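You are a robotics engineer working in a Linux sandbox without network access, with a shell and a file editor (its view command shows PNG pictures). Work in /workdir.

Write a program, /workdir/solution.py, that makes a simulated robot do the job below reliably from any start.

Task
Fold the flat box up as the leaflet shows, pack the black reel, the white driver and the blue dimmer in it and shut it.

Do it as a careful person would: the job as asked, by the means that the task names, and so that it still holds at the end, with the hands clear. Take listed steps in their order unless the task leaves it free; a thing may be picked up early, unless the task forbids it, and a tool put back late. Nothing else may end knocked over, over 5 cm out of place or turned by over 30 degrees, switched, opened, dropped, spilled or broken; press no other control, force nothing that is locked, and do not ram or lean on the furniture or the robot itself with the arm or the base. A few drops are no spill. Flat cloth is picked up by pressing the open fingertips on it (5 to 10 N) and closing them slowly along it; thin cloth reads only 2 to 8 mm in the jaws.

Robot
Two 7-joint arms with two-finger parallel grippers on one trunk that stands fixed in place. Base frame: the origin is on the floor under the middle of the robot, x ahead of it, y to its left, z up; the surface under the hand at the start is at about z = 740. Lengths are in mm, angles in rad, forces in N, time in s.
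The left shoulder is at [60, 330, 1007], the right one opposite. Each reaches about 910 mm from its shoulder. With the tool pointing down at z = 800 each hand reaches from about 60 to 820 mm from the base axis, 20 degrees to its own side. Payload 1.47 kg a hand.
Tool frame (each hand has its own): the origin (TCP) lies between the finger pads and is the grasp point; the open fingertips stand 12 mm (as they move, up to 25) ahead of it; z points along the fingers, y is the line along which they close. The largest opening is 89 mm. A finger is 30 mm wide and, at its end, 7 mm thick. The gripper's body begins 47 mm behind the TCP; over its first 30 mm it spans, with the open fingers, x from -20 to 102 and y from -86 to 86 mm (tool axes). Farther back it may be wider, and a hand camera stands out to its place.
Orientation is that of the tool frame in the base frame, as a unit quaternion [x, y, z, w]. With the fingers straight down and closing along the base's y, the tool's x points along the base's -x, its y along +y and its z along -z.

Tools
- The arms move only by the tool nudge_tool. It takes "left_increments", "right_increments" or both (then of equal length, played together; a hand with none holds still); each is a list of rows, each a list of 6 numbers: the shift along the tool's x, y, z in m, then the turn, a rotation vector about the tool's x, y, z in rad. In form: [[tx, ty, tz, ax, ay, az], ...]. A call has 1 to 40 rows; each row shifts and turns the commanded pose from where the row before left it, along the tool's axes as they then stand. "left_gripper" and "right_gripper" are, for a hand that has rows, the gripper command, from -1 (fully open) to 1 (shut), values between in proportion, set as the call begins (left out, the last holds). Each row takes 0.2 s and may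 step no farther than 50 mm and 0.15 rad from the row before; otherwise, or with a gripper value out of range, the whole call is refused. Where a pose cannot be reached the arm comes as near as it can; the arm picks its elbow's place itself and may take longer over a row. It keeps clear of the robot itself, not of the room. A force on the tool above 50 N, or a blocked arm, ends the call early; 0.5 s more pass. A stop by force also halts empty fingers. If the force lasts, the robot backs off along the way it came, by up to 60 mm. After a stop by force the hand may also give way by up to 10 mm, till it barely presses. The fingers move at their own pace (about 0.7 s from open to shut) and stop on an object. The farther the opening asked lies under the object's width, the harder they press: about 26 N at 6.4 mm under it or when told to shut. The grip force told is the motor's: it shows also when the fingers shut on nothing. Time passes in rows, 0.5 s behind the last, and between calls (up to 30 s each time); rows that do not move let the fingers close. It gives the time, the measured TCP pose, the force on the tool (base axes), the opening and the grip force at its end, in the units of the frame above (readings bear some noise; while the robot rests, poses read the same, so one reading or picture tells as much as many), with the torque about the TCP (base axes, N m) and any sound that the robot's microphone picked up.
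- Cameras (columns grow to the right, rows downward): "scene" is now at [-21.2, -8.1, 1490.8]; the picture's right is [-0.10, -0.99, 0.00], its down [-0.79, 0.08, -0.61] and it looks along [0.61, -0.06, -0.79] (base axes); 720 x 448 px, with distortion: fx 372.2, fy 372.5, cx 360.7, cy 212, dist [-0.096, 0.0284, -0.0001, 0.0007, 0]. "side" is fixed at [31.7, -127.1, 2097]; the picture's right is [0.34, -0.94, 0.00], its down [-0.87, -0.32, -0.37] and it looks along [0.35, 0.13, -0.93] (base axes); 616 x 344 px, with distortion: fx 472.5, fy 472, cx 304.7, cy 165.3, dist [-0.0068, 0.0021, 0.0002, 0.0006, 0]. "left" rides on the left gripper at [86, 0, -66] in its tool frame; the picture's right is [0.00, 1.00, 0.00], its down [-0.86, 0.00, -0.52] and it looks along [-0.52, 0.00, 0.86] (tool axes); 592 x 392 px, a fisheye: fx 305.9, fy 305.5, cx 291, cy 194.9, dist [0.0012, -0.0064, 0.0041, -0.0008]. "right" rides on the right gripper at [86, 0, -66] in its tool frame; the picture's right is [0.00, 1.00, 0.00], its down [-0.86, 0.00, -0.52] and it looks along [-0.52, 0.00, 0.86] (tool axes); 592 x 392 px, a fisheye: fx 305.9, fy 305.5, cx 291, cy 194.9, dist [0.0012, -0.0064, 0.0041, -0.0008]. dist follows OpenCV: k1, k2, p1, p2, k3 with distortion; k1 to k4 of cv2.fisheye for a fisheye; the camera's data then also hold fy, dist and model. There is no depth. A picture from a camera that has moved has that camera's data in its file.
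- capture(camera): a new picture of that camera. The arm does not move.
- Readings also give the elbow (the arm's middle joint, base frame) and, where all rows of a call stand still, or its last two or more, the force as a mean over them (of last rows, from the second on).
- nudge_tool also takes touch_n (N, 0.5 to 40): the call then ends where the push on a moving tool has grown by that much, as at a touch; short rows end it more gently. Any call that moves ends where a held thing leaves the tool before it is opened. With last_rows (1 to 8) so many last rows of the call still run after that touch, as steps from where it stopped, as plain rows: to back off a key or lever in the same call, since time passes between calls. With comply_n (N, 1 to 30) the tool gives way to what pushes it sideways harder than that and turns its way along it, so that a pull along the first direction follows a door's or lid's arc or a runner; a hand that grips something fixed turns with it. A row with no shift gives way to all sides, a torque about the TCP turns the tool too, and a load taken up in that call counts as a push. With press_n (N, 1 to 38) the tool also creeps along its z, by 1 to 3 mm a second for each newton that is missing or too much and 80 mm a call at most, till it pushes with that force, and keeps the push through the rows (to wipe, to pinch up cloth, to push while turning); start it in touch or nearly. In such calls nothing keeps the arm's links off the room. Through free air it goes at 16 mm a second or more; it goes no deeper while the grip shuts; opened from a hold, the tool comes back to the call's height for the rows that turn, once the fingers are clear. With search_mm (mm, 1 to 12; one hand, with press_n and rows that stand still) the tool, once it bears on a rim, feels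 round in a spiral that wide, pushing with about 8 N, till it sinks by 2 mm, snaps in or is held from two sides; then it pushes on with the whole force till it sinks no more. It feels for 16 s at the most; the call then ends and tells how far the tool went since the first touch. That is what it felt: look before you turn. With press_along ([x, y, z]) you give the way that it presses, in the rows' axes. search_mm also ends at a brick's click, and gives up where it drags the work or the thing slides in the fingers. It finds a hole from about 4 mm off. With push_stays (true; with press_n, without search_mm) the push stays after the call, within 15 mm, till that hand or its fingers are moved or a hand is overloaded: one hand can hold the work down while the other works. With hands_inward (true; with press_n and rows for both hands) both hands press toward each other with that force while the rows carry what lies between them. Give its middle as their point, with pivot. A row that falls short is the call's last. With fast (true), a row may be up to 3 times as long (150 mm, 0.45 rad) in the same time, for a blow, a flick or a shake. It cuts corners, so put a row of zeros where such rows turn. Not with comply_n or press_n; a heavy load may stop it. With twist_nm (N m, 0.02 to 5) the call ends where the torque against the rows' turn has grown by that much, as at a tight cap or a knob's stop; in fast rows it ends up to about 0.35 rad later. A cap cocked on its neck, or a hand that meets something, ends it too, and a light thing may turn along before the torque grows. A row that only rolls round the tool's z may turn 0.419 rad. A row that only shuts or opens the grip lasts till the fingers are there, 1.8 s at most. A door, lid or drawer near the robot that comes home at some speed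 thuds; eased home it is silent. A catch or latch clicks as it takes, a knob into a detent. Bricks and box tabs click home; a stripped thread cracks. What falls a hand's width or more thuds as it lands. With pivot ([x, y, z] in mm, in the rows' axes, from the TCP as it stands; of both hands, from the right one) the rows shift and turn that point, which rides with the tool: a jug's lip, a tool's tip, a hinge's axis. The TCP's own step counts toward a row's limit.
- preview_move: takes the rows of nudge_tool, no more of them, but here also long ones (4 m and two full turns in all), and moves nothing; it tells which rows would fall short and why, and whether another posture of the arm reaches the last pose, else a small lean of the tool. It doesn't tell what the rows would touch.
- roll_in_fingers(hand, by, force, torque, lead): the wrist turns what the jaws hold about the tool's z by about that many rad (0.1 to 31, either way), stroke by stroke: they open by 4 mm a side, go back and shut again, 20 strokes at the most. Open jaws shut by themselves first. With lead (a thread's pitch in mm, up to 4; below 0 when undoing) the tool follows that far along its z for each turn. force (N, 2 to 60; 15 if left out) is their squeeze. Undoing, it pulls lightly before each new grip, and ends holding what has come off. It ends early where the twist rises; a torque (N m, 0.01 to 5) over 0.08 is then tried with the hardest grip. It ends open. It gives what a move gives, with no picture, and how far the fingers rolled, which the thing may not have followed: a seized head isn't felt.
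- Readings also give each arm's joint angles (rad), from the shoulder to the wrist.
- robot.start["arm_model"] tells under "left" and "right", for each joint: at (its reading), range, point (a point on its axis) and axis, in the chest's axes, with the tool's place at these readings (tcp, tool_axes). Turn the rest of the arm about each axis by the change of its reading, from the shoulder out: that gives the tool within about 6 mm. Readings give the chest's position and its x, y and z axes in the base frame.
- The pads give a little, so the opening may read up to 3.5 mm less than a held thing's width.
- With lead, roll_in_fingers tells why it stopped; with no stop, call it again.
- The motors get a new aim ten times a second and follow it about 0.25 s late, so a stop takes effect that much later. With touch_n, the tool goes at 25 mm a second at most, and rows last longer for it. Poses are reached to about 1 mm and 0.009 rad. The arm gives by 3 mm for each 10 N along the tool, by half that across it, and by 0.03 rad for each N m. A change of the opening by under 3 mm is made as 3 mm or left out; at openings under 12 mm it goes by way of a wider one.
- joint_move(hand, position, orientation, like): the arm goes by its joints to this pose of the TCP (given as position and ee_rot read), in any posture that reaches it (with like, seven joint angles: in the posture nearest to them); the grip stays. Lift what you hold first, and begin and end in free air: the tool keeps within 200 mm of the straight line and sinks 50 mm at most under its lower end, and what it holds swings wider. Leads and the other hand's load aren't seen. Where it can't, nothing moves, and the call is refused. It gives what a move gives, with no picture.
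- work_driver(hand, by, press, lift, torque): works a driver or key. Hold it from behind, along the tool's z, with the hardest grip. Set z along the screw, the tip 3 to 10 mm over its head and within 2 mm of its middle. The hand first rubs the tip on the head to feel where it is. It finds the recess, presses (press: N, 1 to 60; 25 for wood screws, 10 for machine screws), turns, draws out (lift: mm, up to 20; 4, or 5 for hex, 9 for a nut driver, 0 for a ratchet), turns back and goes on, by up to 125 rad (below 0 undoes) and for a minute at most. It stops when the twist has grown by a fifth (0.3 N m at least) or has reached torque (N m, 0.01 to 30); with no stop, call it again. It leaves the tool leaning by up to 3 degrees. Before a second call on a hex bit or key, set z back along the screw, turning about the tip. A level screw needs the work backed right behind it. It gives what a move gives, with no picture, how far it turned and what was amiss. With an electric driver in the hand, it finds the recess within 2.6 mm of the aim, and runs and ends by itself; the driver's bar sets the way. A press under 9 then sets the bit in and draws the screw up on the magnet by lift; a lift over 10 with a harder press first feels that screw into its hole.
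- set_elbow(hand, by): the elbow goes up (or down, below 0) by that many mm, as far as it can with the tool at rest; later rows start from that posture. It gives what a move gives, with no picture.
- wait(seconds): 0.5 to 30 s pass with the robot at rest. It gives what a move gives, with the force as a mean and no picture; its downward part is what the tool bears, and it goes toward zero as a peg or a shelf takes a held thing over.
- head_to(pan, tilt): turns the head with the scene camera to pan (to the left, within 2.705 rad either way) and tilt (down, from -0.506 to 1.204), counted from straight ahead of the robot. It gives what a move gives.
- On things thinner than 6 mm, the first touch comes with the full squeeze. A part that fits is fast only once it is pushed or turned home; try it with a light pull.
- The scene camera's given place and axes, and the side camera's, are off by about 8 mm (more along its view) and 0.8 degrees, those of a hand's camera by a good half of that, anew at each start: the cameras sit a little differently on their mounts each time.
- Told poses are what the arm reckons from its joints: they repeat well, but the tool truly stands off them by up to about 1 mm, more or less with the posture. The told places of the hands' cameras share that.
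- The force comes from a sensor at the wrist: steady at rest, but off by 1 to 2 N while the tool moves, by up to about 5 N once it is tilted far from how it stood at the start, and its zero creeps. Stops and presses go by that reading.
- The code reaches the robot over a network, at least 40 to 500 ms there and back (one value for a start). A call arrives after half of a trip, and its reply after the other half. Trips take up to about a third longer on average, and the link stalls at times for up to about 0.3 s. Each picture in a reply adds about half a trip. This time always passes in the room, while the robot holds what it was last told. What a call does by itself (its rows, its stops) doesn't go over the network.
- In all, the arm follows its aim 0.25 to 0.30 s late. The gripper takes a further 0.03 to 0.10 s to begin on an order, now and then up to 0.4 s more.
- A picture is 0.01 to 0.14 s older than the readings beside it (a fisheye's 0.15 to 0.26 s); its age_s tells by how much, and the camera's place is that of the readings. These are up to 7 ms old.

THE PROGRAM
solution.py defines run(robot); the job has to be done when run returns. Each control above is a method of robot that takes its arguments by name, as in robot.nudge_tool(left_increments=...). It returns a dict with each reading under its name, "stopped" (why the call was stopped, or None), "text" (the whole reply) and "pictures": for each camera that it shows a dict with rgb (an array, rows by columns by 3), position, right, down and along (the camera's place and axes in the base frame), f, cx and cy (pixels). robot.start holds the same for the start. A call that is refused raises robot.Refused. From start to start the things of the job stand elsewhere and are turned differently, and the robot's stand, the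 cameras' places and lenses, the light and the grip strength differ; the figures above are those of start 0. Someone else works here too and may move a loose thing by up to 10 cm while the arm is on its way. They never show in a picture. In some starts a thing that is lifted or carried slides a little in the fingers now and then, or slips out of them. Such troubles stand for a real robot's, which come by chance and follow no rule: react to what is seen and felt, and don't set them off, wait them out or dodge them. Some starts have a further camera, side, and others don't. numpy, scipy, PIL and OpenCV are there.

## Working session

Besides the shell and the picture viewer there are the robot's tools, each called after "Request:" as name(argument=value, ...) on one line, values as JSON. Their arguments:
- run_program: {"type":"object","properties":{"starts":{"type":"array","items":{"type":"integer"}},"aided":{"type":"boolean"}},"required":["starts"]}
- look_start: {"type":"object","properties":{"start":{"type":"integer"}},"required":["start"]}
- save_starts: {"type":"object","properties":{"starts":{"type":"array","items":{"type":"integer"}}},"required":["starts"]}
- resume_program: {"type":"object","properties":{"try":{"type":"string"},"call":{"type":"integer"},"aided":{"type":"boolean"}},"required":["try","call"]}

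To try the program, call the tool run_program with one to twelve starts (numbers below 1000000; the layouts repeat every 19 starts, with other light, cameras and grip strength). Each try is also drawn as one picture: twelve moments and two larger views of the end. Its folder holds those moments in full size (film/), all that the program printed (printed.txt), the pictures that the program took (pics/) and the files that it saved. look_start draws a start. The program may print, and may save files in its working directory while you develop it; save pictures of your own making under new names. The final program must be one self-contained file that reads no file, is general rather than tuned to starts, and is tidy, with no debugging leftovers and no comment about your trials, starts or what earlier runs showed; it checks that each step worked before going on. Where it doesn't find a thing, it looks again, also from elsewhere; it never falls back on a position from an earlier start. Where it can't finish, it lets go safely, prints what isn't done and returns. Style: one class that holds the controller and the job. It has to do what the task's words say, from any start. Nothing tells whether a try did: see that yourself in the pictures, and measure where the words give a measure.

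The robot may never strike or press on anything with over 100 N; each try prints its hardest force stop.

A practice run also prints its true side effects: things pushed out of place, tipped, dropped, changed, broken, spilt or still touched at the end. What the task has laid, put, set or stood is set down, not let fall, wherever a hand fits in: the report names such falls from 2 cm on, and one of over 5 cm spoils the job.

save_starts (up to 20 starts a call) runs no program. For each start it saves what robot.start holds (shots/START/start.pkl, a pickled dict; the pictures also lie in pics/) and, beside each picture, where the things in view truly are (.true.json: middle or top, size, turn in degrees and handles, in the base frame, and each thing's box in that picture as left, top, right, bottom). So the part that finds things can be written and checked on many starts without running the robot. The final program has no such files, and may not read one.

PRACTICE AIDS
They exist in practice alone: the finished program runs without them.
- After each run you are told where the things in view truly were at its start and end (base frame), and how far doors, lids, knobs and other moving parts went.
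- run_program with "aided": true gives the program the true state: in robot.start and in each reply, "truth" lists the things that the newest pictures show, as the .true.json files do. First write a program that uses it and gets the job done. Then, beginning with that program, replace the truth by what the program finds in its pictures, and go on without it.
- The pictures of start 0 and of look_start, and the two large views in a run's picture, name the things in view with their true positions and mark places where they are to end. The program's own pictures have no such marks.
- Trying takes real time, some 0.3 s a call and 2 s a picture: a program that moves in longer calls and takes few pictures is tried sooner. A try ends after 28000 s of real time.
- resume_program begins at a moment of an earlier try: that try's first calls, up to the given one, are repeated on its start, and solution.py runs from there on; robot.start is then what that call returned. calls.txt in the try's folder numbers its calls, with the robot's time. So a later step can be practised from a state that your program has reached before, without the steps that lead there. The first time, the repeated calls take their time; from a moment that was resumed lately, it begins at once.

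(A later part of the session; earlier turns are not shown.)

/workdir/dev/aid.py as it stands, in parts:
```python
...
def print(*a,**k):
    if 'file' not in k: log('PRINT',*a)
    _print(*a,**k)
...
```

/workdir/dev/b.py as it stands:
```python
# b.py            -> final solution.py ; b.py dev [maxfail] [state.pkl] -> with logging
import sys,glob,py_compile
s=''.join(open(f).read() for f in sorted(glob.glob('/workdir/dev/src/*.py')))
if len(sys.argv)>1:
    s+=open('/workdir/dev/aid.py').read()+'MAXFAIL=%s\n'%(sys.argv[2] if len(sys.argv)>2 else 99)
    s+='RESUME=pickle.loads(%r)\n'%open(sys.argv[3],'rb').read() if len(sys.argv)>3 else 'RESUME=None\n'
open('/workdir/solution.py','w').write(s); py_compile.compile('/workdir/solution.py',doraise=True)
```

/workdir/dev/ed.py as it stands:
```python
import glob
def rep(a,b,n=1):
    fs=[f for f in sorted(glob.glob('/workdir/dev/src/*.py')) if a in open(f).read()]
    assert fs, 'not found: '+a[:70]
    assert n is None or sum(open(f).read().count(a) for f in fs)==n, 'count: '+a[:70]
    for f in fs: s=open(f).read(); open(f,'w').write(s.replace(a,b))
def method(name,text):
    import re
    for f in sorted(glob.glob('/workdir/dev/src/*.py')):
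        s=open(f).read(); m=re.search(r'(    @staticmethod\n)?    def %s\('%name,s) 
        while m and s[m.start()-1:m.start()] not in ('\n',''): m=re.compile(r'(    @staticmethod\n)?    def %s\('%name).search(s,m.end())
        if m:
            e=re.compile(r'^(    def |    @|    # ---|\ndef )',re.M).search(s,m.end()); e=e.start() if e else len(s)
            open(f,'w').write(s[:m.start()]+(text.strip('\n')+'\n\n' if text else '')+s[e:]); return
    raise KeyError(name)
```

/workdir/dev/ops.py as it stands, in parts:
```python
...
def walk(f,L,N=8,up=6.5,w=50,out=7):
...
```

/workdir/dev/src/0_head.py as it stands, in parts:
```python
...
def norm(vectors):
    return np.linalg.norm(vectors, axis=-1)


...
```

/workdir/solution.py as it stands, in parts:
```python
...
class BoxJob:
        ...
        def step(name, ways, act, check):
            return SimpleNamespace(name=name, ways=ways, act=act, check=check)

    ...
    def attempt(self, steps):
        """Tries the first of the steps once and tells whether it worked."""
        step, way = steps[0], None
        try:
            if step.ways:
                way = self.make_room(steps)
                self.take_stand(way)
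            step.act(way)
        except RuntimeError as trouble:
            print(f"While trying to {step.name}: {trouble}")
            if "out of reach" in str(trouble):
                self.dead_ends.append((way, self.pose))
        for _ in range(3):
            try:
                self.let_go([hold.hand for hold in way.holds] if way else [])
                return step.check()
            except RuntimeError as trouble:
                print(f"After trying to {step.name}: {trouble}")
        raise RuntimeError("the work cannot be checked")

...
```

Request:
run_program(starts=[97,118,172,132,155,123,120,122], aided=true)

```text
start 97: the program ran to its end; ended at 1323 s after 482 calls; force stops 0; side effects: none; picture: runs/057_start97/film.png
truly, at the start (base frame, mm): flat box middle [369.0, 78.0, 741.0], turned -9.0 degrees; black reel middle [276.0, -172.0, 748.0], turned -74.0 degrees; flat box inside top [369.0, 80.0, 743.0], turned -9.0 degrees; white driver middle [387.0, -237.0, 749.0], turned -73.0 degrees; blue dimmer middle [533.0, -76.0, 749.0], turned 178.0 degrees; box leaflet middle [647.0, 192.0, 873.0], turned -98.0 degrees; flat box right side middle [474.0, 62.0, 741.0], turned to 0.0 degrees (shut 90.0, open 0.0); flat box right back ear middle [490.0, 171.0, 741.0], turned to 0.0 degrees (shut 90.0, open 0.0); flat box right front ear middle [457.0, -49.0, 741.0], turned to -0.0 degrees (shut 90.0, open 0.0); flat box back wall middle [386.0, 188.0, 741.0], turned to -0.0 degrees (shut 90.0, open 0.0); flat box right lid wing middle [497.0, 282.0, 741.0], turned to 0.0 degrees (shut 90.0, open 0.0); flat box front wall middle [352.0, -32.0, 741.0], turned to -0.0 degrees (shut 90.0, open 0.0); flat box wall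 top middle [348.0, -60.0, 741.0], turned to -0.0 degrees (shut 90.0, open 0.0); flat box lid middle [401.0, 293.0, 741.0], turned to 0.0 degrees (shut 90.0, open 0.0); flat box inner wall middle [344.0, -87.0, 741.0], turned to 0.0 degrees (shut 90.0, open 0.0); flat box left side middle [264.0, 94.0, 741.0], turned to 0.0 degrees (shut 90.0, open 0.0)
truly, at the end (base frame, mm): flat box middle [382.0, 102.0, 741.0], turned 13.0 degrees; black reel middle [344.0, 121.0, 751.0], turned -62.0 degrees; flat box inside top [381.0, 104.0, 743.0], turned 13.0 degrees; white driver middle [390.0, 69.0, 752.0], turned 13.0 degrees; blue dimmer middle [407.0, 138.0, 752.0], turned 12.0 degrees; white tray middle [410.0, 628.0, 753.0], turned -90.0 degrees
truly, parts that move: flat box right side turns from 90 (shut) to 0 (open) degrees: 0 at the start, 0 to 160.2 on the way, 91.5 at the end; flat box right back ear turns from 90 (shut) to 0 (open) degrees: 0 at the start, -76.7 to 163.5 on the way, 89.7 at the end; flat box right front ear turns from 90 (shut) to 0 (open) degrees: -0 at the start, -76.7 to 160.5 on the way, 89.6 at the end; flat box back wall turns from 90 (shut) to 0 (open) degrees: -0 at the start, -0.8 to 90.6 on the way, 87.5 at the end; flat box right lid wing turns from 90 (shut) to 0 (open) degrees: 0 at the start, 0 to 162.7 on the way, 95.5 at the end; flat box front wall turns from 90 (shut) to 0 (open) degrees: -0 at the start, -0 to 90.6 on the way, 89.4 at the end; flat box wall top turns from 90 (shut) to 0 (open) degrees: -0 at the start, -0 to 98.1 on the way, 89.9 at the end; flat box lid turns from 90 (shut) to 0 (open) degrees: 0 at the start, 0 to 93.5 on the way, 93.5 at the end
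The box is folded, packed and shut.

start 118: the program ran to its end; ended at 1117 s after 470 calls; force stops 0; side effects: none; picture: runs/057_start118/film.png
truly, at the start (base frame, mm): flat box middle [425.0, 66.0, 741.0], turned 21.0 degrees; black reel middle [376.0, -230.0, 748.0], turned -141.0 degrees; flat box inside top [425.0, 67.0, 743.0], turned 21.0 degrees; white driver middle [691.0, -87.0, 749.0], turned 136.0 degrees; blue dimmer middle [582.0, -162.0, 749.0], turned 121.0 degrees; flat box back wall middle [386.0, 170.0, 741.0], turned to -0.0 degrees (shut 90.0, open 0.0); flat box right back ear middle [485.0, 207.0, 741.0], turned to 0.0 degrees (shut 90.0, open 0.0); flat box right side middle [525.0, 103.0, 741.0], turned to 0.0 degrees (shut 90.0, open 0.0); flat box left back ear middle [287.0, 132.0, 741.0], turned to 0.0 degrees (shut 90.0, open 0.0); flat box left side middle [326.0, 28.0, 741.0], turned to 0.0 degrees (shut 90.0, open 0.0); flat box lid middle [348.0, 269.0, 741.0], turned to 0.0 degrees (shut 90.0, open 0.0); flat box right lid wing middle [437.0, 306.0, 741.0], turned to 0.0 degrees (shut 90.0, open 0.0); flat box front wall middle [465.0, -38.0, 741.0], turned to -0.0 degrees (shut 90.0, open 0.0); flat box right front ear middle [564.0, -2.0, 741.0], turned to -0.0 degrees (shut 90.0, open 0.0); box leaflet middle [709.0, 244.0, 873.0], turned -81.0 degrees; flat box wall top middle [474.0, -64.0, 741.0], turned to -0.0 degrees (shut 90.0, open 0.0)
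truly, at the end (base frame, mm): flat box middle [386.0, 73.0, 741.0], turned 6.0 degrees; black reel middle [352.0, 97.0, 751.0], turned -136.0 degrees; flat box inside top [386.0, 75.0, 743.0], turned 6.0 degrees; white driver middle [390.0, 37.0, 752.0], turned 6.0 degrees; blue dimmer middle [416.0, 105.0, 752.0], turned -175.0 degrees
truly, parts that move: flat box back wall turns from 90 (shut) to 0 (open) degrees: -0 at the start, -0.9 to 90.6 on the way, 87.5 at the end; flat box right back ear turns from 90 (shut) to 0 (open) degrees: 0 at the start, -76.3 to 163.6 on the way, 89.5 at the end; flat box right side turns from 90 (shut) to 0 (open) degrees: 0 at the start, 0 to 160.1 on the way, 91.5 at the end; flat box left back ear turns from 90 (shut) to 0 (open) degrees: 0 at the start, -72.3 to 162.2 on the way, 89.5 at the end; flat box left side turns from 90 (shut) to 0 (open) degrees: 0 at the start, 0 to 158.8 on the way, 90.8 at the end; flat box lid turns from 90 (shut) to 0 (open) degrees: 0 at the start, 0 to 93.2 on the way, 93.2 at the end; flat box right lid wing turns from 90 (shut) to 0 (open) degrees: 0 at the start, 0 to 163.1 on the way, 94.5 at the end; flat box front wall turns from 90 (shut) to 0 (open) degrees: -0 at the start, -0 to 90.6 on the way, 89.4 at the end
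The box is folded, packed and shut.

start 172: the program ran to its end; ended at 1331 s after 476 calls; force stops 0; side effects: none; picture: runs/057_start172/film.png
truly, at the start (base frame, mm): flat box middle [441.0, 150.0, 741.0], turned 38.0 degrees; black reel middle [597.0, -192.0, 748.0], turned -163.0 degrees; flat box inside top [440.0, 151.0, 743.0], turned 38.0 degrees; white driver middle [440.0, -182.0, 749.0], turned 159.0 degrees; blue dimmer middle [323.0, -46.0, 749.0], turned -60.0 degrees; flat box left side middle [357.0, 85.0, 741.0], turned to 0.0 degrees (shut 90.0, open 0.0); flat box right side middle [525.0, 215.0, 741.0], turned to -0.0 degrees (shut 90.0, open 0.0); flat box back wall middle [373.0, 238.0, 741.0], turned to -0.0 degrees (shut 90.0, open 0.0); flat box front wall middle [509.0, 62.0, 741.0], turned to -0.0 degrees (shut 90.0, open 0.0); flat box wall top middle [526.0, 40.0, 741.0], turned to -0.0 degrees (shut 90.0, open 0.0); flat box left back ear middle [289.0, 172.0, 741.0], turned to 0.0 degrees (shut 90.0, open 0.0); box leaflet middle [703.0, 209.0, 873.0], turned -80.0 degrees; flat box left front ear middle [426.0, -4.0, 741.0], turned to -0.0 degrees (shut 90.0, open 0.0); flat box right back ear middle [457.0, 302.0, 741.0], turned to 0.0 degrees (shut 90.0, open 0.0); flat box right front ear middle [593.0, 126.0, 741.0], turned to -0.0 degrees (shut 90.0, open 0.0); flat box inner wall middle [543.0, 18.0, 741.0], turned to 0.0 degrees (shut 90.0, open 0.0)
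truly, at the end (base frame, mm): flat box middle [459.0, 149.0, 741.0], turned 18.0 degrees; black reel middle [422.0, 164.0, 751.0], turned -145.0 degrees; flat box inside top [458.0, 151.0, 743.0], turned 18.0 degrees; white driver middle [471.0, 115.0, 752.0], turned -162.0 degrees; blue dimmer middle [483.0, 187.0, 752.0], turned 18.0 degrees
truly, parts that move: flat box left side turns from 90 (shut) to 0 (open) degrees: 0 at the start, 0 to 158.4 on the way, 90.5 at the end; flat box right side turns from 90 (shut) to 0 (open) degrees: -0 at the start, -0 to 160.2 on the way, 91 at the end; flat box back wall turns from 90 (shut) to 0 (open) degrees: -0 at the start, -0.8 to 90.6 on the way, 87.5 at the end; flat box front wall turns from 90 (shut) to 0 (open) degrees: -0 at the start, -0 to 90.7 on the way, 89.4 at the end; flat box wall top turns from 90 (shut) to 0 (open) degrees: -0 at the start, -0 to 98.6 on the way, 88.8 at the end; flat box left back ear turns from 90 (shut) to 0 (open) degrees: 0 at the start, -71 to 162.3 on the way, 89.5 at the end; flat box left front ear turns from 90 (shut) to 0 (open) degrees: -0 at the start, -71 to 162.8 on the way, 89.6 at the end; flat box right back ear turns from 90 (shut) to 0 (open) degrees: 0 at the start, -76.7 to 162.4 on the way, 89.5 at the end
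The box is folded, packed and shut.

start 132: the program ran to its end; ended at 1193 s after 501 calls; force stops 0; side effects: none; picture: runs/057_start132/film.png
truly, at the start (base frame, mm): flat box middle [506.0, 172.0, 741.0], turned -12.0 degrees; black reel middle [657.0, -138.0, 748.0], turned 144.0 degrees; flat box inside top [507.0, 174.0, 743.0], turned -12.0 degrees; white driver middle [384.0, -144.0, 749.0], turned 46.0 degrees; blue dimmer middle [556.0, -102.0, 749.0], turned -34.0 degrees; flat box left side middle [403.0, 194.0, 741.0], turned to 0.0 degrees (shut 90.0, open 0.0); flat box left front ear middle [379.0, 84.0, 741.0], turned to -0.0 degrees (shut 90.0, open 0.0); flat box left back ear middle [426.0, 303.0, 741.0], turned to 0.0 degrees (shut 90.0, open 0.0); flat box front wall middle [483.0, 64.0, 741.0], turned to -0.0 degrees (shut 90.0, open 0.0); flat box back wall middle [529.0, 281.0, 741.0], turned to -0.0 degrees (shut 90.0, open 0.0); flat box wall top middle [478.0, 36.0, 741.0], turned to -0.0 degrees (shut 90.0, open 0.0); flat box inner wall middle [472.0, 9.0, 741.0], turned to 0.0 degrees (shut 90.0, open 0.0); flat box right side middle [610.0, 151.0, 741.0], turned to 0.0 degrees (shut 90.0, open 0.0); flat box right front ear middle [587.0, 41.0, 741.0], turned to -0.0 degrees (shut 90.0, open 0.0); flat box right back ear middle [633.0, 259.0, 741.0], turned to 0.0 degrees (shut 90.0, open 0.0); flat box left lid wing middle [458.0, 408.0, 741.0], turned to 0.0 degrees (shut 90.0, open 0.0)
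truly, at the end (base frame, mm): flat box middle [431.0, 136.0, 741.0], turned -13.0 degrees; black reel middle [408.0, 173.0, 751.0], turned 131.0 degrees; flat box inside top [431.0, 138.0, 743.0], turned -13.0 degrees; white driver middle [424.0, 103.0, 752.0], turned -12.0 degrees; blue dimmer middle [470.0, 160.0, 752.0], turned -12.0 degrees
truly, parts that move: flat box left side turns from 90 (shut) to 0 (open) degrees: 0 at the start, 0 to 159.8 on the way, 90.2 at the end; flat box left front ear turns from 90 (shut) to 0 (open) degrees: -0 at the start, -75.3 to 160.9 on the way, 89.6 at the end; flat box left back ear turns from 90 (shut) to 0 (open) degrees: 0 at the start, -75.3 to 163.1 on the way, 89.4 at the end; flat box front wall turns from 90 (shut) to 0 (open) degrees: -0 at the start, -0 to 90.6 on the way, 89.5 at the end; flat box back wall turns from 90 (shut) to 0 (open) degrees: -0 at the start, -1 to 90.6 on the way, 87.5 at the end; flat box wall top turns from 90 (shut) to 0 (open) degrees: -0 at the start, -0 to 98.3 on the way, 89.2 at the end; flat box inner wall turns from 90 (shut) to 0 (open) degrees: 0 at the start, 0 to 108.7 on the way, 91.1 at the end; flat box right side turns from 90 (shut) to 0 (open) degrees: 0 at the start, 0 to 160.2 on the way, 91.5 at the end
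The box is folded, packed and shut.

start 155: the program ran to its end; ended at 1116 s after 469 calls; force stops 0; side effects: none; picture: runs/057_start155/film.png
truly, at the start (base frame, mm): flat box middle [585.0, -3.0, 741.0], turned 2.0 degrees; black reel middle [512.0, -359.0, 748.0], turned -20.0 degrees; flat box inside top [585.0, -2.0, 743.0], turned 2.0 degrees; white driver middle [634.0, -277.0, 749.0], turned 106.0 degrees; blue dimmer middle [721.0, -249.0, 749.0], turned 7.0 degrees; flat box left side middle [478.0, -7.0, 741.0], turned to 0.0 degrees (shut 90.0, open 0.0); flat box left back ear middle [474.0, 103.0, 741.0], turned to 0.0 degrees (shut 90.0, open 0.0); flat box back wall middle [580.0, 108.0, 741.0], turned to -0.0 degrees (shut 90.0, open 0.0); flat box left front ear middle [483.0, -120.0, 741.0], turned to -0.0 degrees (shut 90.0, open 0.0); flat box front wall middle [589.0, -114.0, 741.0], turned to -0.0 degrees (shut 90.0, open 0.0); flat box right side middle [691.0, 1.0, 741.0], turned to 0.0 degrees (shut 90.0, open 0.0); flat box wall top middle [590.0, -142.0, 741.0], turned to -0.0 degrees (shut 90.0, open 0.0); flat box left lid wing middle [480.0, 213.0, 741.0], turned to 0.0 degrees (shut 90.0, open 0.0); flat box right back ear middle [686.0, 112.0, 741.0], turned to 0.0 degrees (shut 90.0, open 0.0); flat box lid middle [576.0, 214.0, 741.0], turned to 0.0 degrees (shut 90.0, open 0.0); flat box inner wall middle [591.0, -170.0, 741.0], turned to 0.0 degrees (shut 90.0, open 0.0)
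truly, at the end (base frame, mm): flat box middle [488.0, -25.0, 741.0], turned 1.0 degrees; black reel middle [455.0, 0.0, 751.0], turned -19.0 degrees; flat box inside top [488.0, -24.0, 743.0], turned 1.0 degrees; white driver middle [489.0, -61.0, 752.0], turned -179.0 degrees; blue dimmer middle [521.0, 3.0, 752.0], turned 2.0 degrees; flat box wall top middle [489.0, -109.0, 791.0], turned to 89.0 degrees (shut 90.0, open 0.0); flat box left front ear middle [437.0, -110.0, 766.0], turned to 89.6 degrees (shut 90.0, open 0.0); flat box front wall middle [489.0, -112.0, 766.0], turned to 89.4 degrees (shut 90.0, open 0.0); flat box lid flap middle [489.0, -101.0, 769.0], turned to 86.6 degrees (shut 90.0, open 0.0); flat box inner wall middle [489.0, -105.0, 766.0], turned to 90.2 degrees (shut 90.0, open 0.0)
truly, parts that move: flat box left side turns from 90 (shut) to 0 (open) degrees: 0 at the start, 0 to 158.7 on the way, 90.8 at the end; flat box left back ear turns from 90 (shut) to 0 (open) degrees: 0 at the start, -71.8 to 161.4 on the way, 89.5 at the end; flat box back wall turns from 90 (shut) to 0 (open) degrees: -0 at the start, -0.8 to 90.6 on the way, 87.5 at the end; flat box left front ear turns from 90 (shut) to 0 (open) degrees: -0 at the start, -71.8 to 162.3 on the way, 89.6 at the end; flat box front wall turns from 90 (shut) to 0 (open) degrees: -0 at the start, -0 to 90.6 on the way, 89.4 at the end; flat box right side turns from 90 (shut) to 0 (open) degrees: 0 at the start, 0 to 160.2 on the way, 91.5 at the end; flat box wall top turns from 90 (shut) to 0 (open) degrees: -0 at the start, -0 to 98.9 on the way, 89 at the end; flat box left lid wing turns from 90 (shut) to 0 (open) degrees: 0 at the start, 0 to 160.1 on the way, 93.5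 at the end
The box is folded, packed and shut.

start 123: the program ran to its end; ended at 1156 s after 498 calls; force stops 0; side effects: none; picture: runs/057_start123/film.png
truly, at the start (base frame, mm): flat box middle [480.0, 202.0, 741.0], turned -31.0 degrees; black reel middle [701.0, -115.0, 748.0], turned -154.0 degrees; flat box inside top [481.0, 204.0, 743.0], turned -31.0 degrees; white driver middle [474.0, -168.0, 749.0], turned -142.0 degrees; blue dimmer middle [472.0, -48.0, 749.0], turned 107.0 degrees; flat box left side middle [389.0, 256.0, 741.0], turned to 0.0 degrees (shut 90.0, open 0.0); flat box back wall middle [537.0, 298.0, 741.0], turned to -0.0 degrees (shut 90.0, open 0.0); flat box left back ear middle [445.0, 351.0, 741.0], turned to 0.0 degrees (shut 90.0, open 0.0); flat box right side middle [571.0, 148.0, 741.0], turned to 0.0 degrees (shut 90.0, open 0.0); flat box front wall middle [423.0, 106.0, 741.0], turned to -0.0 degrees (shut 90.0, open 0.0); flat box right back ear middle [628.0, 243.0, 741.0], turned to 0.0 degrees (shut 90.0, open 0.0); flat box left front ear middle [332.0, 159.0, 741.0], turned to -0.0 degrees (shut 90.0, open 0.0); flat box lid middle [591.0, 389.0, 741.0], turned to 0.0 degrees (shut 90.0, open 0.0); flat box wall top middle [409.0, 82.0, 741.0], turned to -0.0 degrees (shut 90.0, open 0.0); flat box left lid wing middle [510.0, 441.0, 741.0], turned to 0.0 degrees (shut 90.0, open 0.0); flat box right front ear middle [514.0, 51.0, 741.0], turned to -0.0 degrees (shut 90.0, open 0.0)
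truly, at the end (base frame, mm): flat box middle [439.0, 125.0, 741.0], turned -12.0 degrees; black reel middle [415.0, 159.0, 751.0], turned -46.0 degrees; flat box inside top [439.0, 126.0, 743.0], turned -12.0 degrees; white driver middle [433.0, 90.0, 752.0], turned 168.0 degrees; blue dimmer middle [479.0, 147.0, 752.0], turned 168.0 degrees
truly, parts that move: flat box left side turns from 90 (shut) to 0 (open) degrees: 0 at the start, 0 to 159.5 on the way, 90.4 at the end; flat box back wall turns from 90 (shut) to 0 (open) degrees: -0 at the start, -0.8 to 90.6 on the way, 87.5 at the end; flat box left back ear turns from 90 (shut) to 0 (open) degrees: 0 at the start, -74.3 to 161.4 on the way, 89.5 at the end; flat box right side turns from 90 (shut) to 0 (open) degrees: 0 at the start, 0 to 159.8 on the way, 91.5 at the end; flat box front wall turns from 90 (shut) to 0 (open) degrees: -0 at the start, -0 to 90.6 on the way, 89.4 at the end; flat box right back ear turns from 90 (shut) to 0 (open) degrees: 0 at the start, -75.3 to 163.7 on the way, 89.5 at the end; flat box left front ear turns from 90 (shut) to 0 (open) degrees: -0 at the start, -74.3 to 160.1 on the way, 89.6 at the end; flat box lid turns from 90 (shut) to 0 (open) degrees: 0 at the start, 0 to 93.2 on the way, 93.2 at the end
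The box is folded, packed and shut.

start 120: the program ran to its end; ended at 1171 s after 492 calls; force stops 0; side effects: none; picture: runs/057_start120/film.png
truly, at the start (base frame, mm): flat box middle [472.0, 168.0, 741.0], turned -3.0 degrees; black reel middle [330.0, -36.0, 748.0], turned 165.0 degrees; flat box inside top [472.0, 169.0, 743.0], turned -3.0 degrees; white driver middle [580.0, -176.0, 749.0], turned 100.0 degrees; blue dimmer middle [469.0, -115.0, 749.0], turned -177.0 degrees; flat box back wall middle [478.0, 279.0, 741.0], turned to -0.0 degrees (shut 90.0, open 0.0); flat box left back ear middle [372.0, 284.0, 741.0], turned to 0.0 degrees (shut 90.0, open 0.0); flat box right back ear middle [584.0, 273.0, 741.0], turned to 0.0 degrees (shut 90.0, open 0.0); flat box left side middle [366.0, 173.0, 741.0], turned to 0.0 degrees (shut 90.0, open 0.0); flat box lid middle [483.0, 385.0, 741.0], turned to 0.0 degrees (shut 90.0, open 0.0); flat box right side middle [578.0, 162.0, 741.0], turned to 0.0 degrees (shut 90.0, open 0.0); flat box left lid wing middle [388.0, 393.0, 741.0], turned to 0.0 degrees (shut 90.0, open 0.0); flat box right lid wing middle [580.0, 383.0, 741.0], turned to 0.0 degrees (shut 90.0, open 0.0); flat box front wall middle [466.0, 57.0, 741.0], turned to -0.0 degrees (shut 90.0, open 0.0); flat box left front ear middle [360.0, 61.0, 741.0], turned to -0.0 degrees (shut 90.0, open 0.0); flat box wall top middle [464.0, 29.0, 741.0], turned to -0.0 degrees (shut 90.0, open 0.0)
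truly, at the end (base frame, mm): flat box middle [442.0, 130.0, 741.0], turned 1.0 degrees; black reel middle [409.0, 156.0, 751.0], turned 167.0 degrees; flat box inside top [442.0, 132.0, 743.0], turned 1.0 degrees; white driver middle [443.0, 94.0, 752.0], turned -178.0 degrees; blue dimmer middle [475.0, 160.0, 752.0], turned -178.0 degrees
truly, parts that move: flat box back wall turns from 90 (shut) to 0 (open) degrees: -0 at the start, -0.8 to 90.6 on the way, 87.5 at the end; flat box left back ear turns from 90 (shut) to 0 (open) degrees: 0 at the start, -71.5 to 164.6 on the way, 90.4 at the end; flat box right back ear turns from 90 (shut) to 0 (open) degrees: 0 at the start, -76.8 to 160.7 on the way, 90.5 at the end; flat box left side turns from 90 (shut) to 0 (open) degrees: 0 at the start, 0 to 158.6 on the way, 90.4 at the end; flat box lid turns from 90 (shut) to 0 (open) degrees: 0 at the start, 0 to 92.9 on the way, 92.9 at the end; flat box right side turns from 90 (shut) to 0 (open) degrees: 0 at the start, 0 to 160.3 on the way, 91.5 at the end; flat box left lid wing turns from 90 (shut) to 0 (open) degrees: 0 at the start, 0 to 162.6 on the way, 94.6 at the end; flat box right lid wing turns from 90 (shut) to 0 (open) degrees: 0 at the start, 0 to 166.7 on the way, 96.4 at the end
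The box is folded, packed and shut.

start 122: the program ran to its end; ended at 1310 s after 562 calls; force stops 0; side effects: none; picture: runs/057_start122/film.png
truly, at the start (base frame, mm): flat box middle [485.0, 221.0, 741.0], turned 21.0 degrees; black reel middle [461.0, -184.0, 748.0], turned 150.0 degrees; flat box inside top [484.0, 223.0, 743.0], turned 21.0 degrees; white driver middle [448.0, -22.0, 749.0], turned -168.0 degrees; blue dimmer middle [703.0, -60.0, 749.0], turned -64.0 degrees; flat box left back ear middle [346.0, 287.0, 741.0], turned to 0.0 degrees (shut 90.0, open 0.0); flat box left side middle [386.0, 183.0, 741.0], turned to 0.0 degrees (shut 90.0, open 0.0); flat box back wall middle [445.0, 325.0, 741.0], turned to -0.0 degrees (shut 90.0, open 0.0); flat box left lid wing middle [316.0, 393.0, 741.0], turned to 0.0 degrees (shut 90.0, open 0.0); flat box lid middle [407.0, 424.0, 741.0], turned to -0.0 degrees (shut 90.0, open 0.0); flat box left front ear middle [426.0, 78.0, 741.0], turned to -0.0 degrees (shut 90.0, open 0.0); flat box right back ear middle [544.0, 363.0, 741.0], turned to 0.0 degrees (shut 90.0, open 0.0); flat box right side middle [584.0, 259.0, 741.0], turned to -0.0 degrees (shut 90.0, open 0.0); flat box front wall middle [525.0, 118.0, 741.0], turned to -0.0 degrees (shut 90.0, open 0.0); flat box right lid wing middle [495.0, 462.0, 741.0], turned to 0.0 degrees (shut 90.0, open 0.0); flat box wall top middle [535.0, 91.0, 741.0], turned to -0.0 degrees (shut 90.0, open 0.0)
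truly, at the end (base frame, mm): flat box middle [441.0, 73.0, 741.0], turned 0.0 degrees; black reel middle [410.0, 100.0, 751.0], turned 149.0 degrees; flat box inside top [441.0, 74.0, 743.0], turned 0.0 degrees; white driver middle [442.0, 37.0, 752.0], turned 180.0 degrees; blue dimmer middle [477.0, 101.0, 752.0], turned 0.0 degrees
truly, parts that move: flat box left back ear turns from 90 (shut) to 0 (open) degrees: 0 at the start, -71.9 to 162.7 on the way, 89.5 at the end; flat box left side turns from 90 (shut) to 0 (open) degrees: 0 at the start, 0 to 158.7 on the way, 90.8 at the end; flat box back wall turns from 90 (shut) to 0 (open) degrees: -0 at the start, -0.8 to 90.6 on the way, 87.5 at the end; flat box left lid wing turns from 90 (shut) to 0 (open) degrees: 0 at the start, 0 to 164.6 on the way, 97.1 at the end; flat box lid turns from 90 (shut) to 0 (open) degrees: -0 at the start, -0 to 93.8 on the way, 93.8 at the end; flat box left front ear turns from 90 (shut) to 0 (open) degrees: -0 at the start, -72 to 160.2 on the way, 89.6 at the end; flat box right back ear turns from 90 (shut) to 0 (open) degrees: 0 at the start, -76.9 to 163 on the way, 89.5 at the end; flat box right side turns from 90 (shut) to 0 (open) degrees: -0 at the start, -0 to 160.3 on the way, 91.5 at the end
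While trying to fold in the far front ear: the fingers met something on their way down to the white driver
The box is folded, packed and shut.
```

```bash
cd /workdir && rm -rf dev/src_v4 && cp -r dev/src dev/src_v4; cat dev/s.sh; for d in runs/057*; do echo "== $d $(grep -h -E 'FAILED|PRINT| lid |^  !.*stop' $d/log.txt | cut -c1-120 | tr '\n' '|')"; done; grep -B7 -A2 'met something' runs/057_start122/full.txt | cut -c1-220; python3 - <<'E'
import glob,re,numpy as np
for d in sorted(glob.glob('/workdir/runs/057*')):
    best={}
    for l in open(d+'/full.txt'):
        for m in re.finditer(r'F\[(.*?)\]',l):
            f=np.linalg.norm(np.array(m.group(1).split(),float)); k=l.split()[1]
            if f>best.get(k,(0,))[0]: best[k]=(round(f),l.split()[0])
    print(d[-8:],sorted(best.items(),key=lambda x:-x[1][0])[:4])
E
```

```text
# s.sh N : very short logs
for d in $(ls -d /workdir/runs/* | tail -$1); do echo -n "== ${d##*/} "; grep -E "FAILED|lid|slide|!|^end|Error|File" $d/log.txt | grep -v "heard: click, click" | sed -E 's/ +/ /g; s/\[ /[/g; s/\.[0-9]? ?\]/]/g; s/([0-9])\.[0-9]? /\1 /g; s/ [NF]BE[0-9/]+//g' | cut -c1-150 | tr '\n' '|'; echo; done
== runs/057_start118 437-469 lid  BW86/88 L93/93 F88/86 NBE89/90 FBE92/90|PRINT The box is folded, packed and shut.|
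== runs/057_start120 460-491 lid  BW86/88 L92/93 F88/87 NBE92/90|PRINT The box is folded, packed and shut.|
== runs/057_start122 PRINT While trying to fold in the far front ear: the fingers met something on their way down to the white driver|169-180 ear FAILED FFE-44/-44|305-337 wing FAILED NWg89/92|529-561 lid  BW85/88 L94/94 F88/86 NBE89/90 FBE89/90|PRINT The box is folded, packed and shut.|
== runs/057_start123 465-497 lid  BW85/88 L94/93 F88/86 NBE89/90 FBE92/90|PRINT The box is folded, packed and shut.|
== runs/057_start132 437-468 lid FAILED BW86/87 L89/92 F88/87 NBE92/89 FBE89/90|468-500 lid  WT88/89 L92/94 F88/85|PRINT The box is folded, packed and shut.|
== runs/057_start155 436-468 lid  BW85/88 L94/93 F88/87 NBE89/90 FBE92/90|PRINT The box is folded, packed and shut.|
== runs/057_start172 444-475 lid  BW85/88 L94/94 F88/86 NBE89/90 FBE92/90|PRINT The box is folded, packed and shut.|
== runs/057_start97 451-481 lid  BW85/88 L94/94 F88/86 NBE89/90 FBE92/90|PRINT The box is folded, packed and shut.|
171 survey  
172 travel  R[-172.3 -167.4   94.7] F[ 0.1  0.2 -0.3] w88.7 
   J r [  9.  16.  30. 121. -11.  46.  34.] [429.  58.  26.] e0.9
173 pick  R[-172.3 -167.4   94.7] F[-0. -0. -0.] w88.7 
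174 pick  R[-172.4 -168.2   64.4] F[-0.1 -0.2  0.1] w51.7 
  ! 175 []
175 pick  R[-171.1 -168.1   18.2] F[-0.2  0.3 -1.5] w51.7 iver[401   9 749]/-167
PRINT While trying to fold in the far front ear: the fingers met something on their way down to the white driver
176 rise  R[-172.4 -167.3  116.8] F[-0.3 -0.1  0.3] w51.7 
177 travel  
start118 [('press', (34, '223')), ('crease_upright', (34, '48')), ('rise', (34, '230')), ('roll_front', (34, '219'))]
start120 [('crease_upright', (33, '92')), ('roll_front', (33, '236')), ('press', (32, '248')), ('rise', (32, '255'))]
start122 [('press', (34, '291')), ('roll_front', (34, '285')), ('rise', (33, '298')), ('crease_upright', (32, '110'))]
start123 [('crease_upright', (35, '107')), ('roll_front', (34, '244')), ('press', (33, '252')), ('rise', (33, '259'))]
start132 [('crease_upright', (37, '91')), ('press', (31, '207')), ('get_under', (31, '78')), ('swing_up', (31, '85'))]
start155 [('crease_upright', (35, '90')), ('roll_front', (33, '216')), ('press', (32, '226')), ('rise', (32, '233'))]
start172 [('press', (34, '233')), ('rise', (34, '240')), ('roll_front', (34, '229')), ('crease_upright', (33, '82'))]
_start97 [('crease_upright', (33, '88')), ('press', (32, '212')), ('rise', (31, '248')), ('roll_front', (31, '237'))]
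```

```bash
cd /workdir && python3 - <<'E'
exec(open('/workdir/dev/ed.py').read())
rep("                return step.check()\n","                return self.pose is not None and step.check()\n")
E
python3 dev/b.py && wc -l solution.py && awk 'length>120{print "long "FNR}' solution.py; python3 -m pyflakes solution.py 2>&1 | head -3; grep -n -i -E 'truth|open\(|pickle|debug|start [0-9]|run [0-9]|trial|todo:' solution.py; grep -n '#' solution.py | grep -v -- '-----'; python3 - <<'E'
import ast,re
s=open('/workdir/solution.py').read(); t=ast.parse(s)
names={n.name for n in ast.walk(t) if isinstance(n,ast.FunctionDef)}|{x.id for n in t.body if isinstance(n,ast.Assign) for x in ast.walk(n.targets[0]) if isinstance(x,ast.Name)}|set(re.findall(r'self\.(\w+) =',s))
print('used once:',[n for n in names if len(re.findall(r'\b'+n+r'\b',s))<2])
for f in ast.walk(t):
    if isinstance(f,ast.FunctionDef):
        st={x.id for x in ast.walk(f) if isinstance(x,ast.Name) and isinstance(x.ctx,ast.Store)}|{a.arg for a in f.args.args}
        ld={x.id for x in ast.walk(f) if isinstance(x,ast.Name) and isinstance(x.ctx,ast.Load)}
        u=[x for x in st-ld if not x.startswith('_')]
        if u: print(f.name,u)
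E
rm -rf dev/src_v4; cp -r dev/src dev/src_v4
```

```text
1387 solution.py
python3.13: No module named pyflakes
1374:            while todo:
35:# Length, width and height of each thing, and its place in the box.
42:# Panels of the blank: parent, direction away from the parent, place of the crease, outline.
43:# Of a panel on the middle line, and of a pair of panels, only the far half is listed.
253:            # Card that slides off both pads stops the call and takes the other hand's push away.
352:        # A channel clipped by overexposure is taken to be as bright as the others, and at least as paper.
433:        # The edge shows at the border of the face turned to the camera, plus part of the dark cut.
664:        # A wall can be as grey as the table: the rim then shows as a straight step in brightness.
770:        # On its way the box must not come up against anything, and it should end well clear of the things.
1041:            # The tabs drag on the floor: the arm helps the jaws and takes some of the weight off.
1102:        # The hand leans far back while its body passes the lid's end.
1284:        # The wings pass the back ears only once the back wall is upright, so the push begins close to the crease.
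used once: ['__init__']
```

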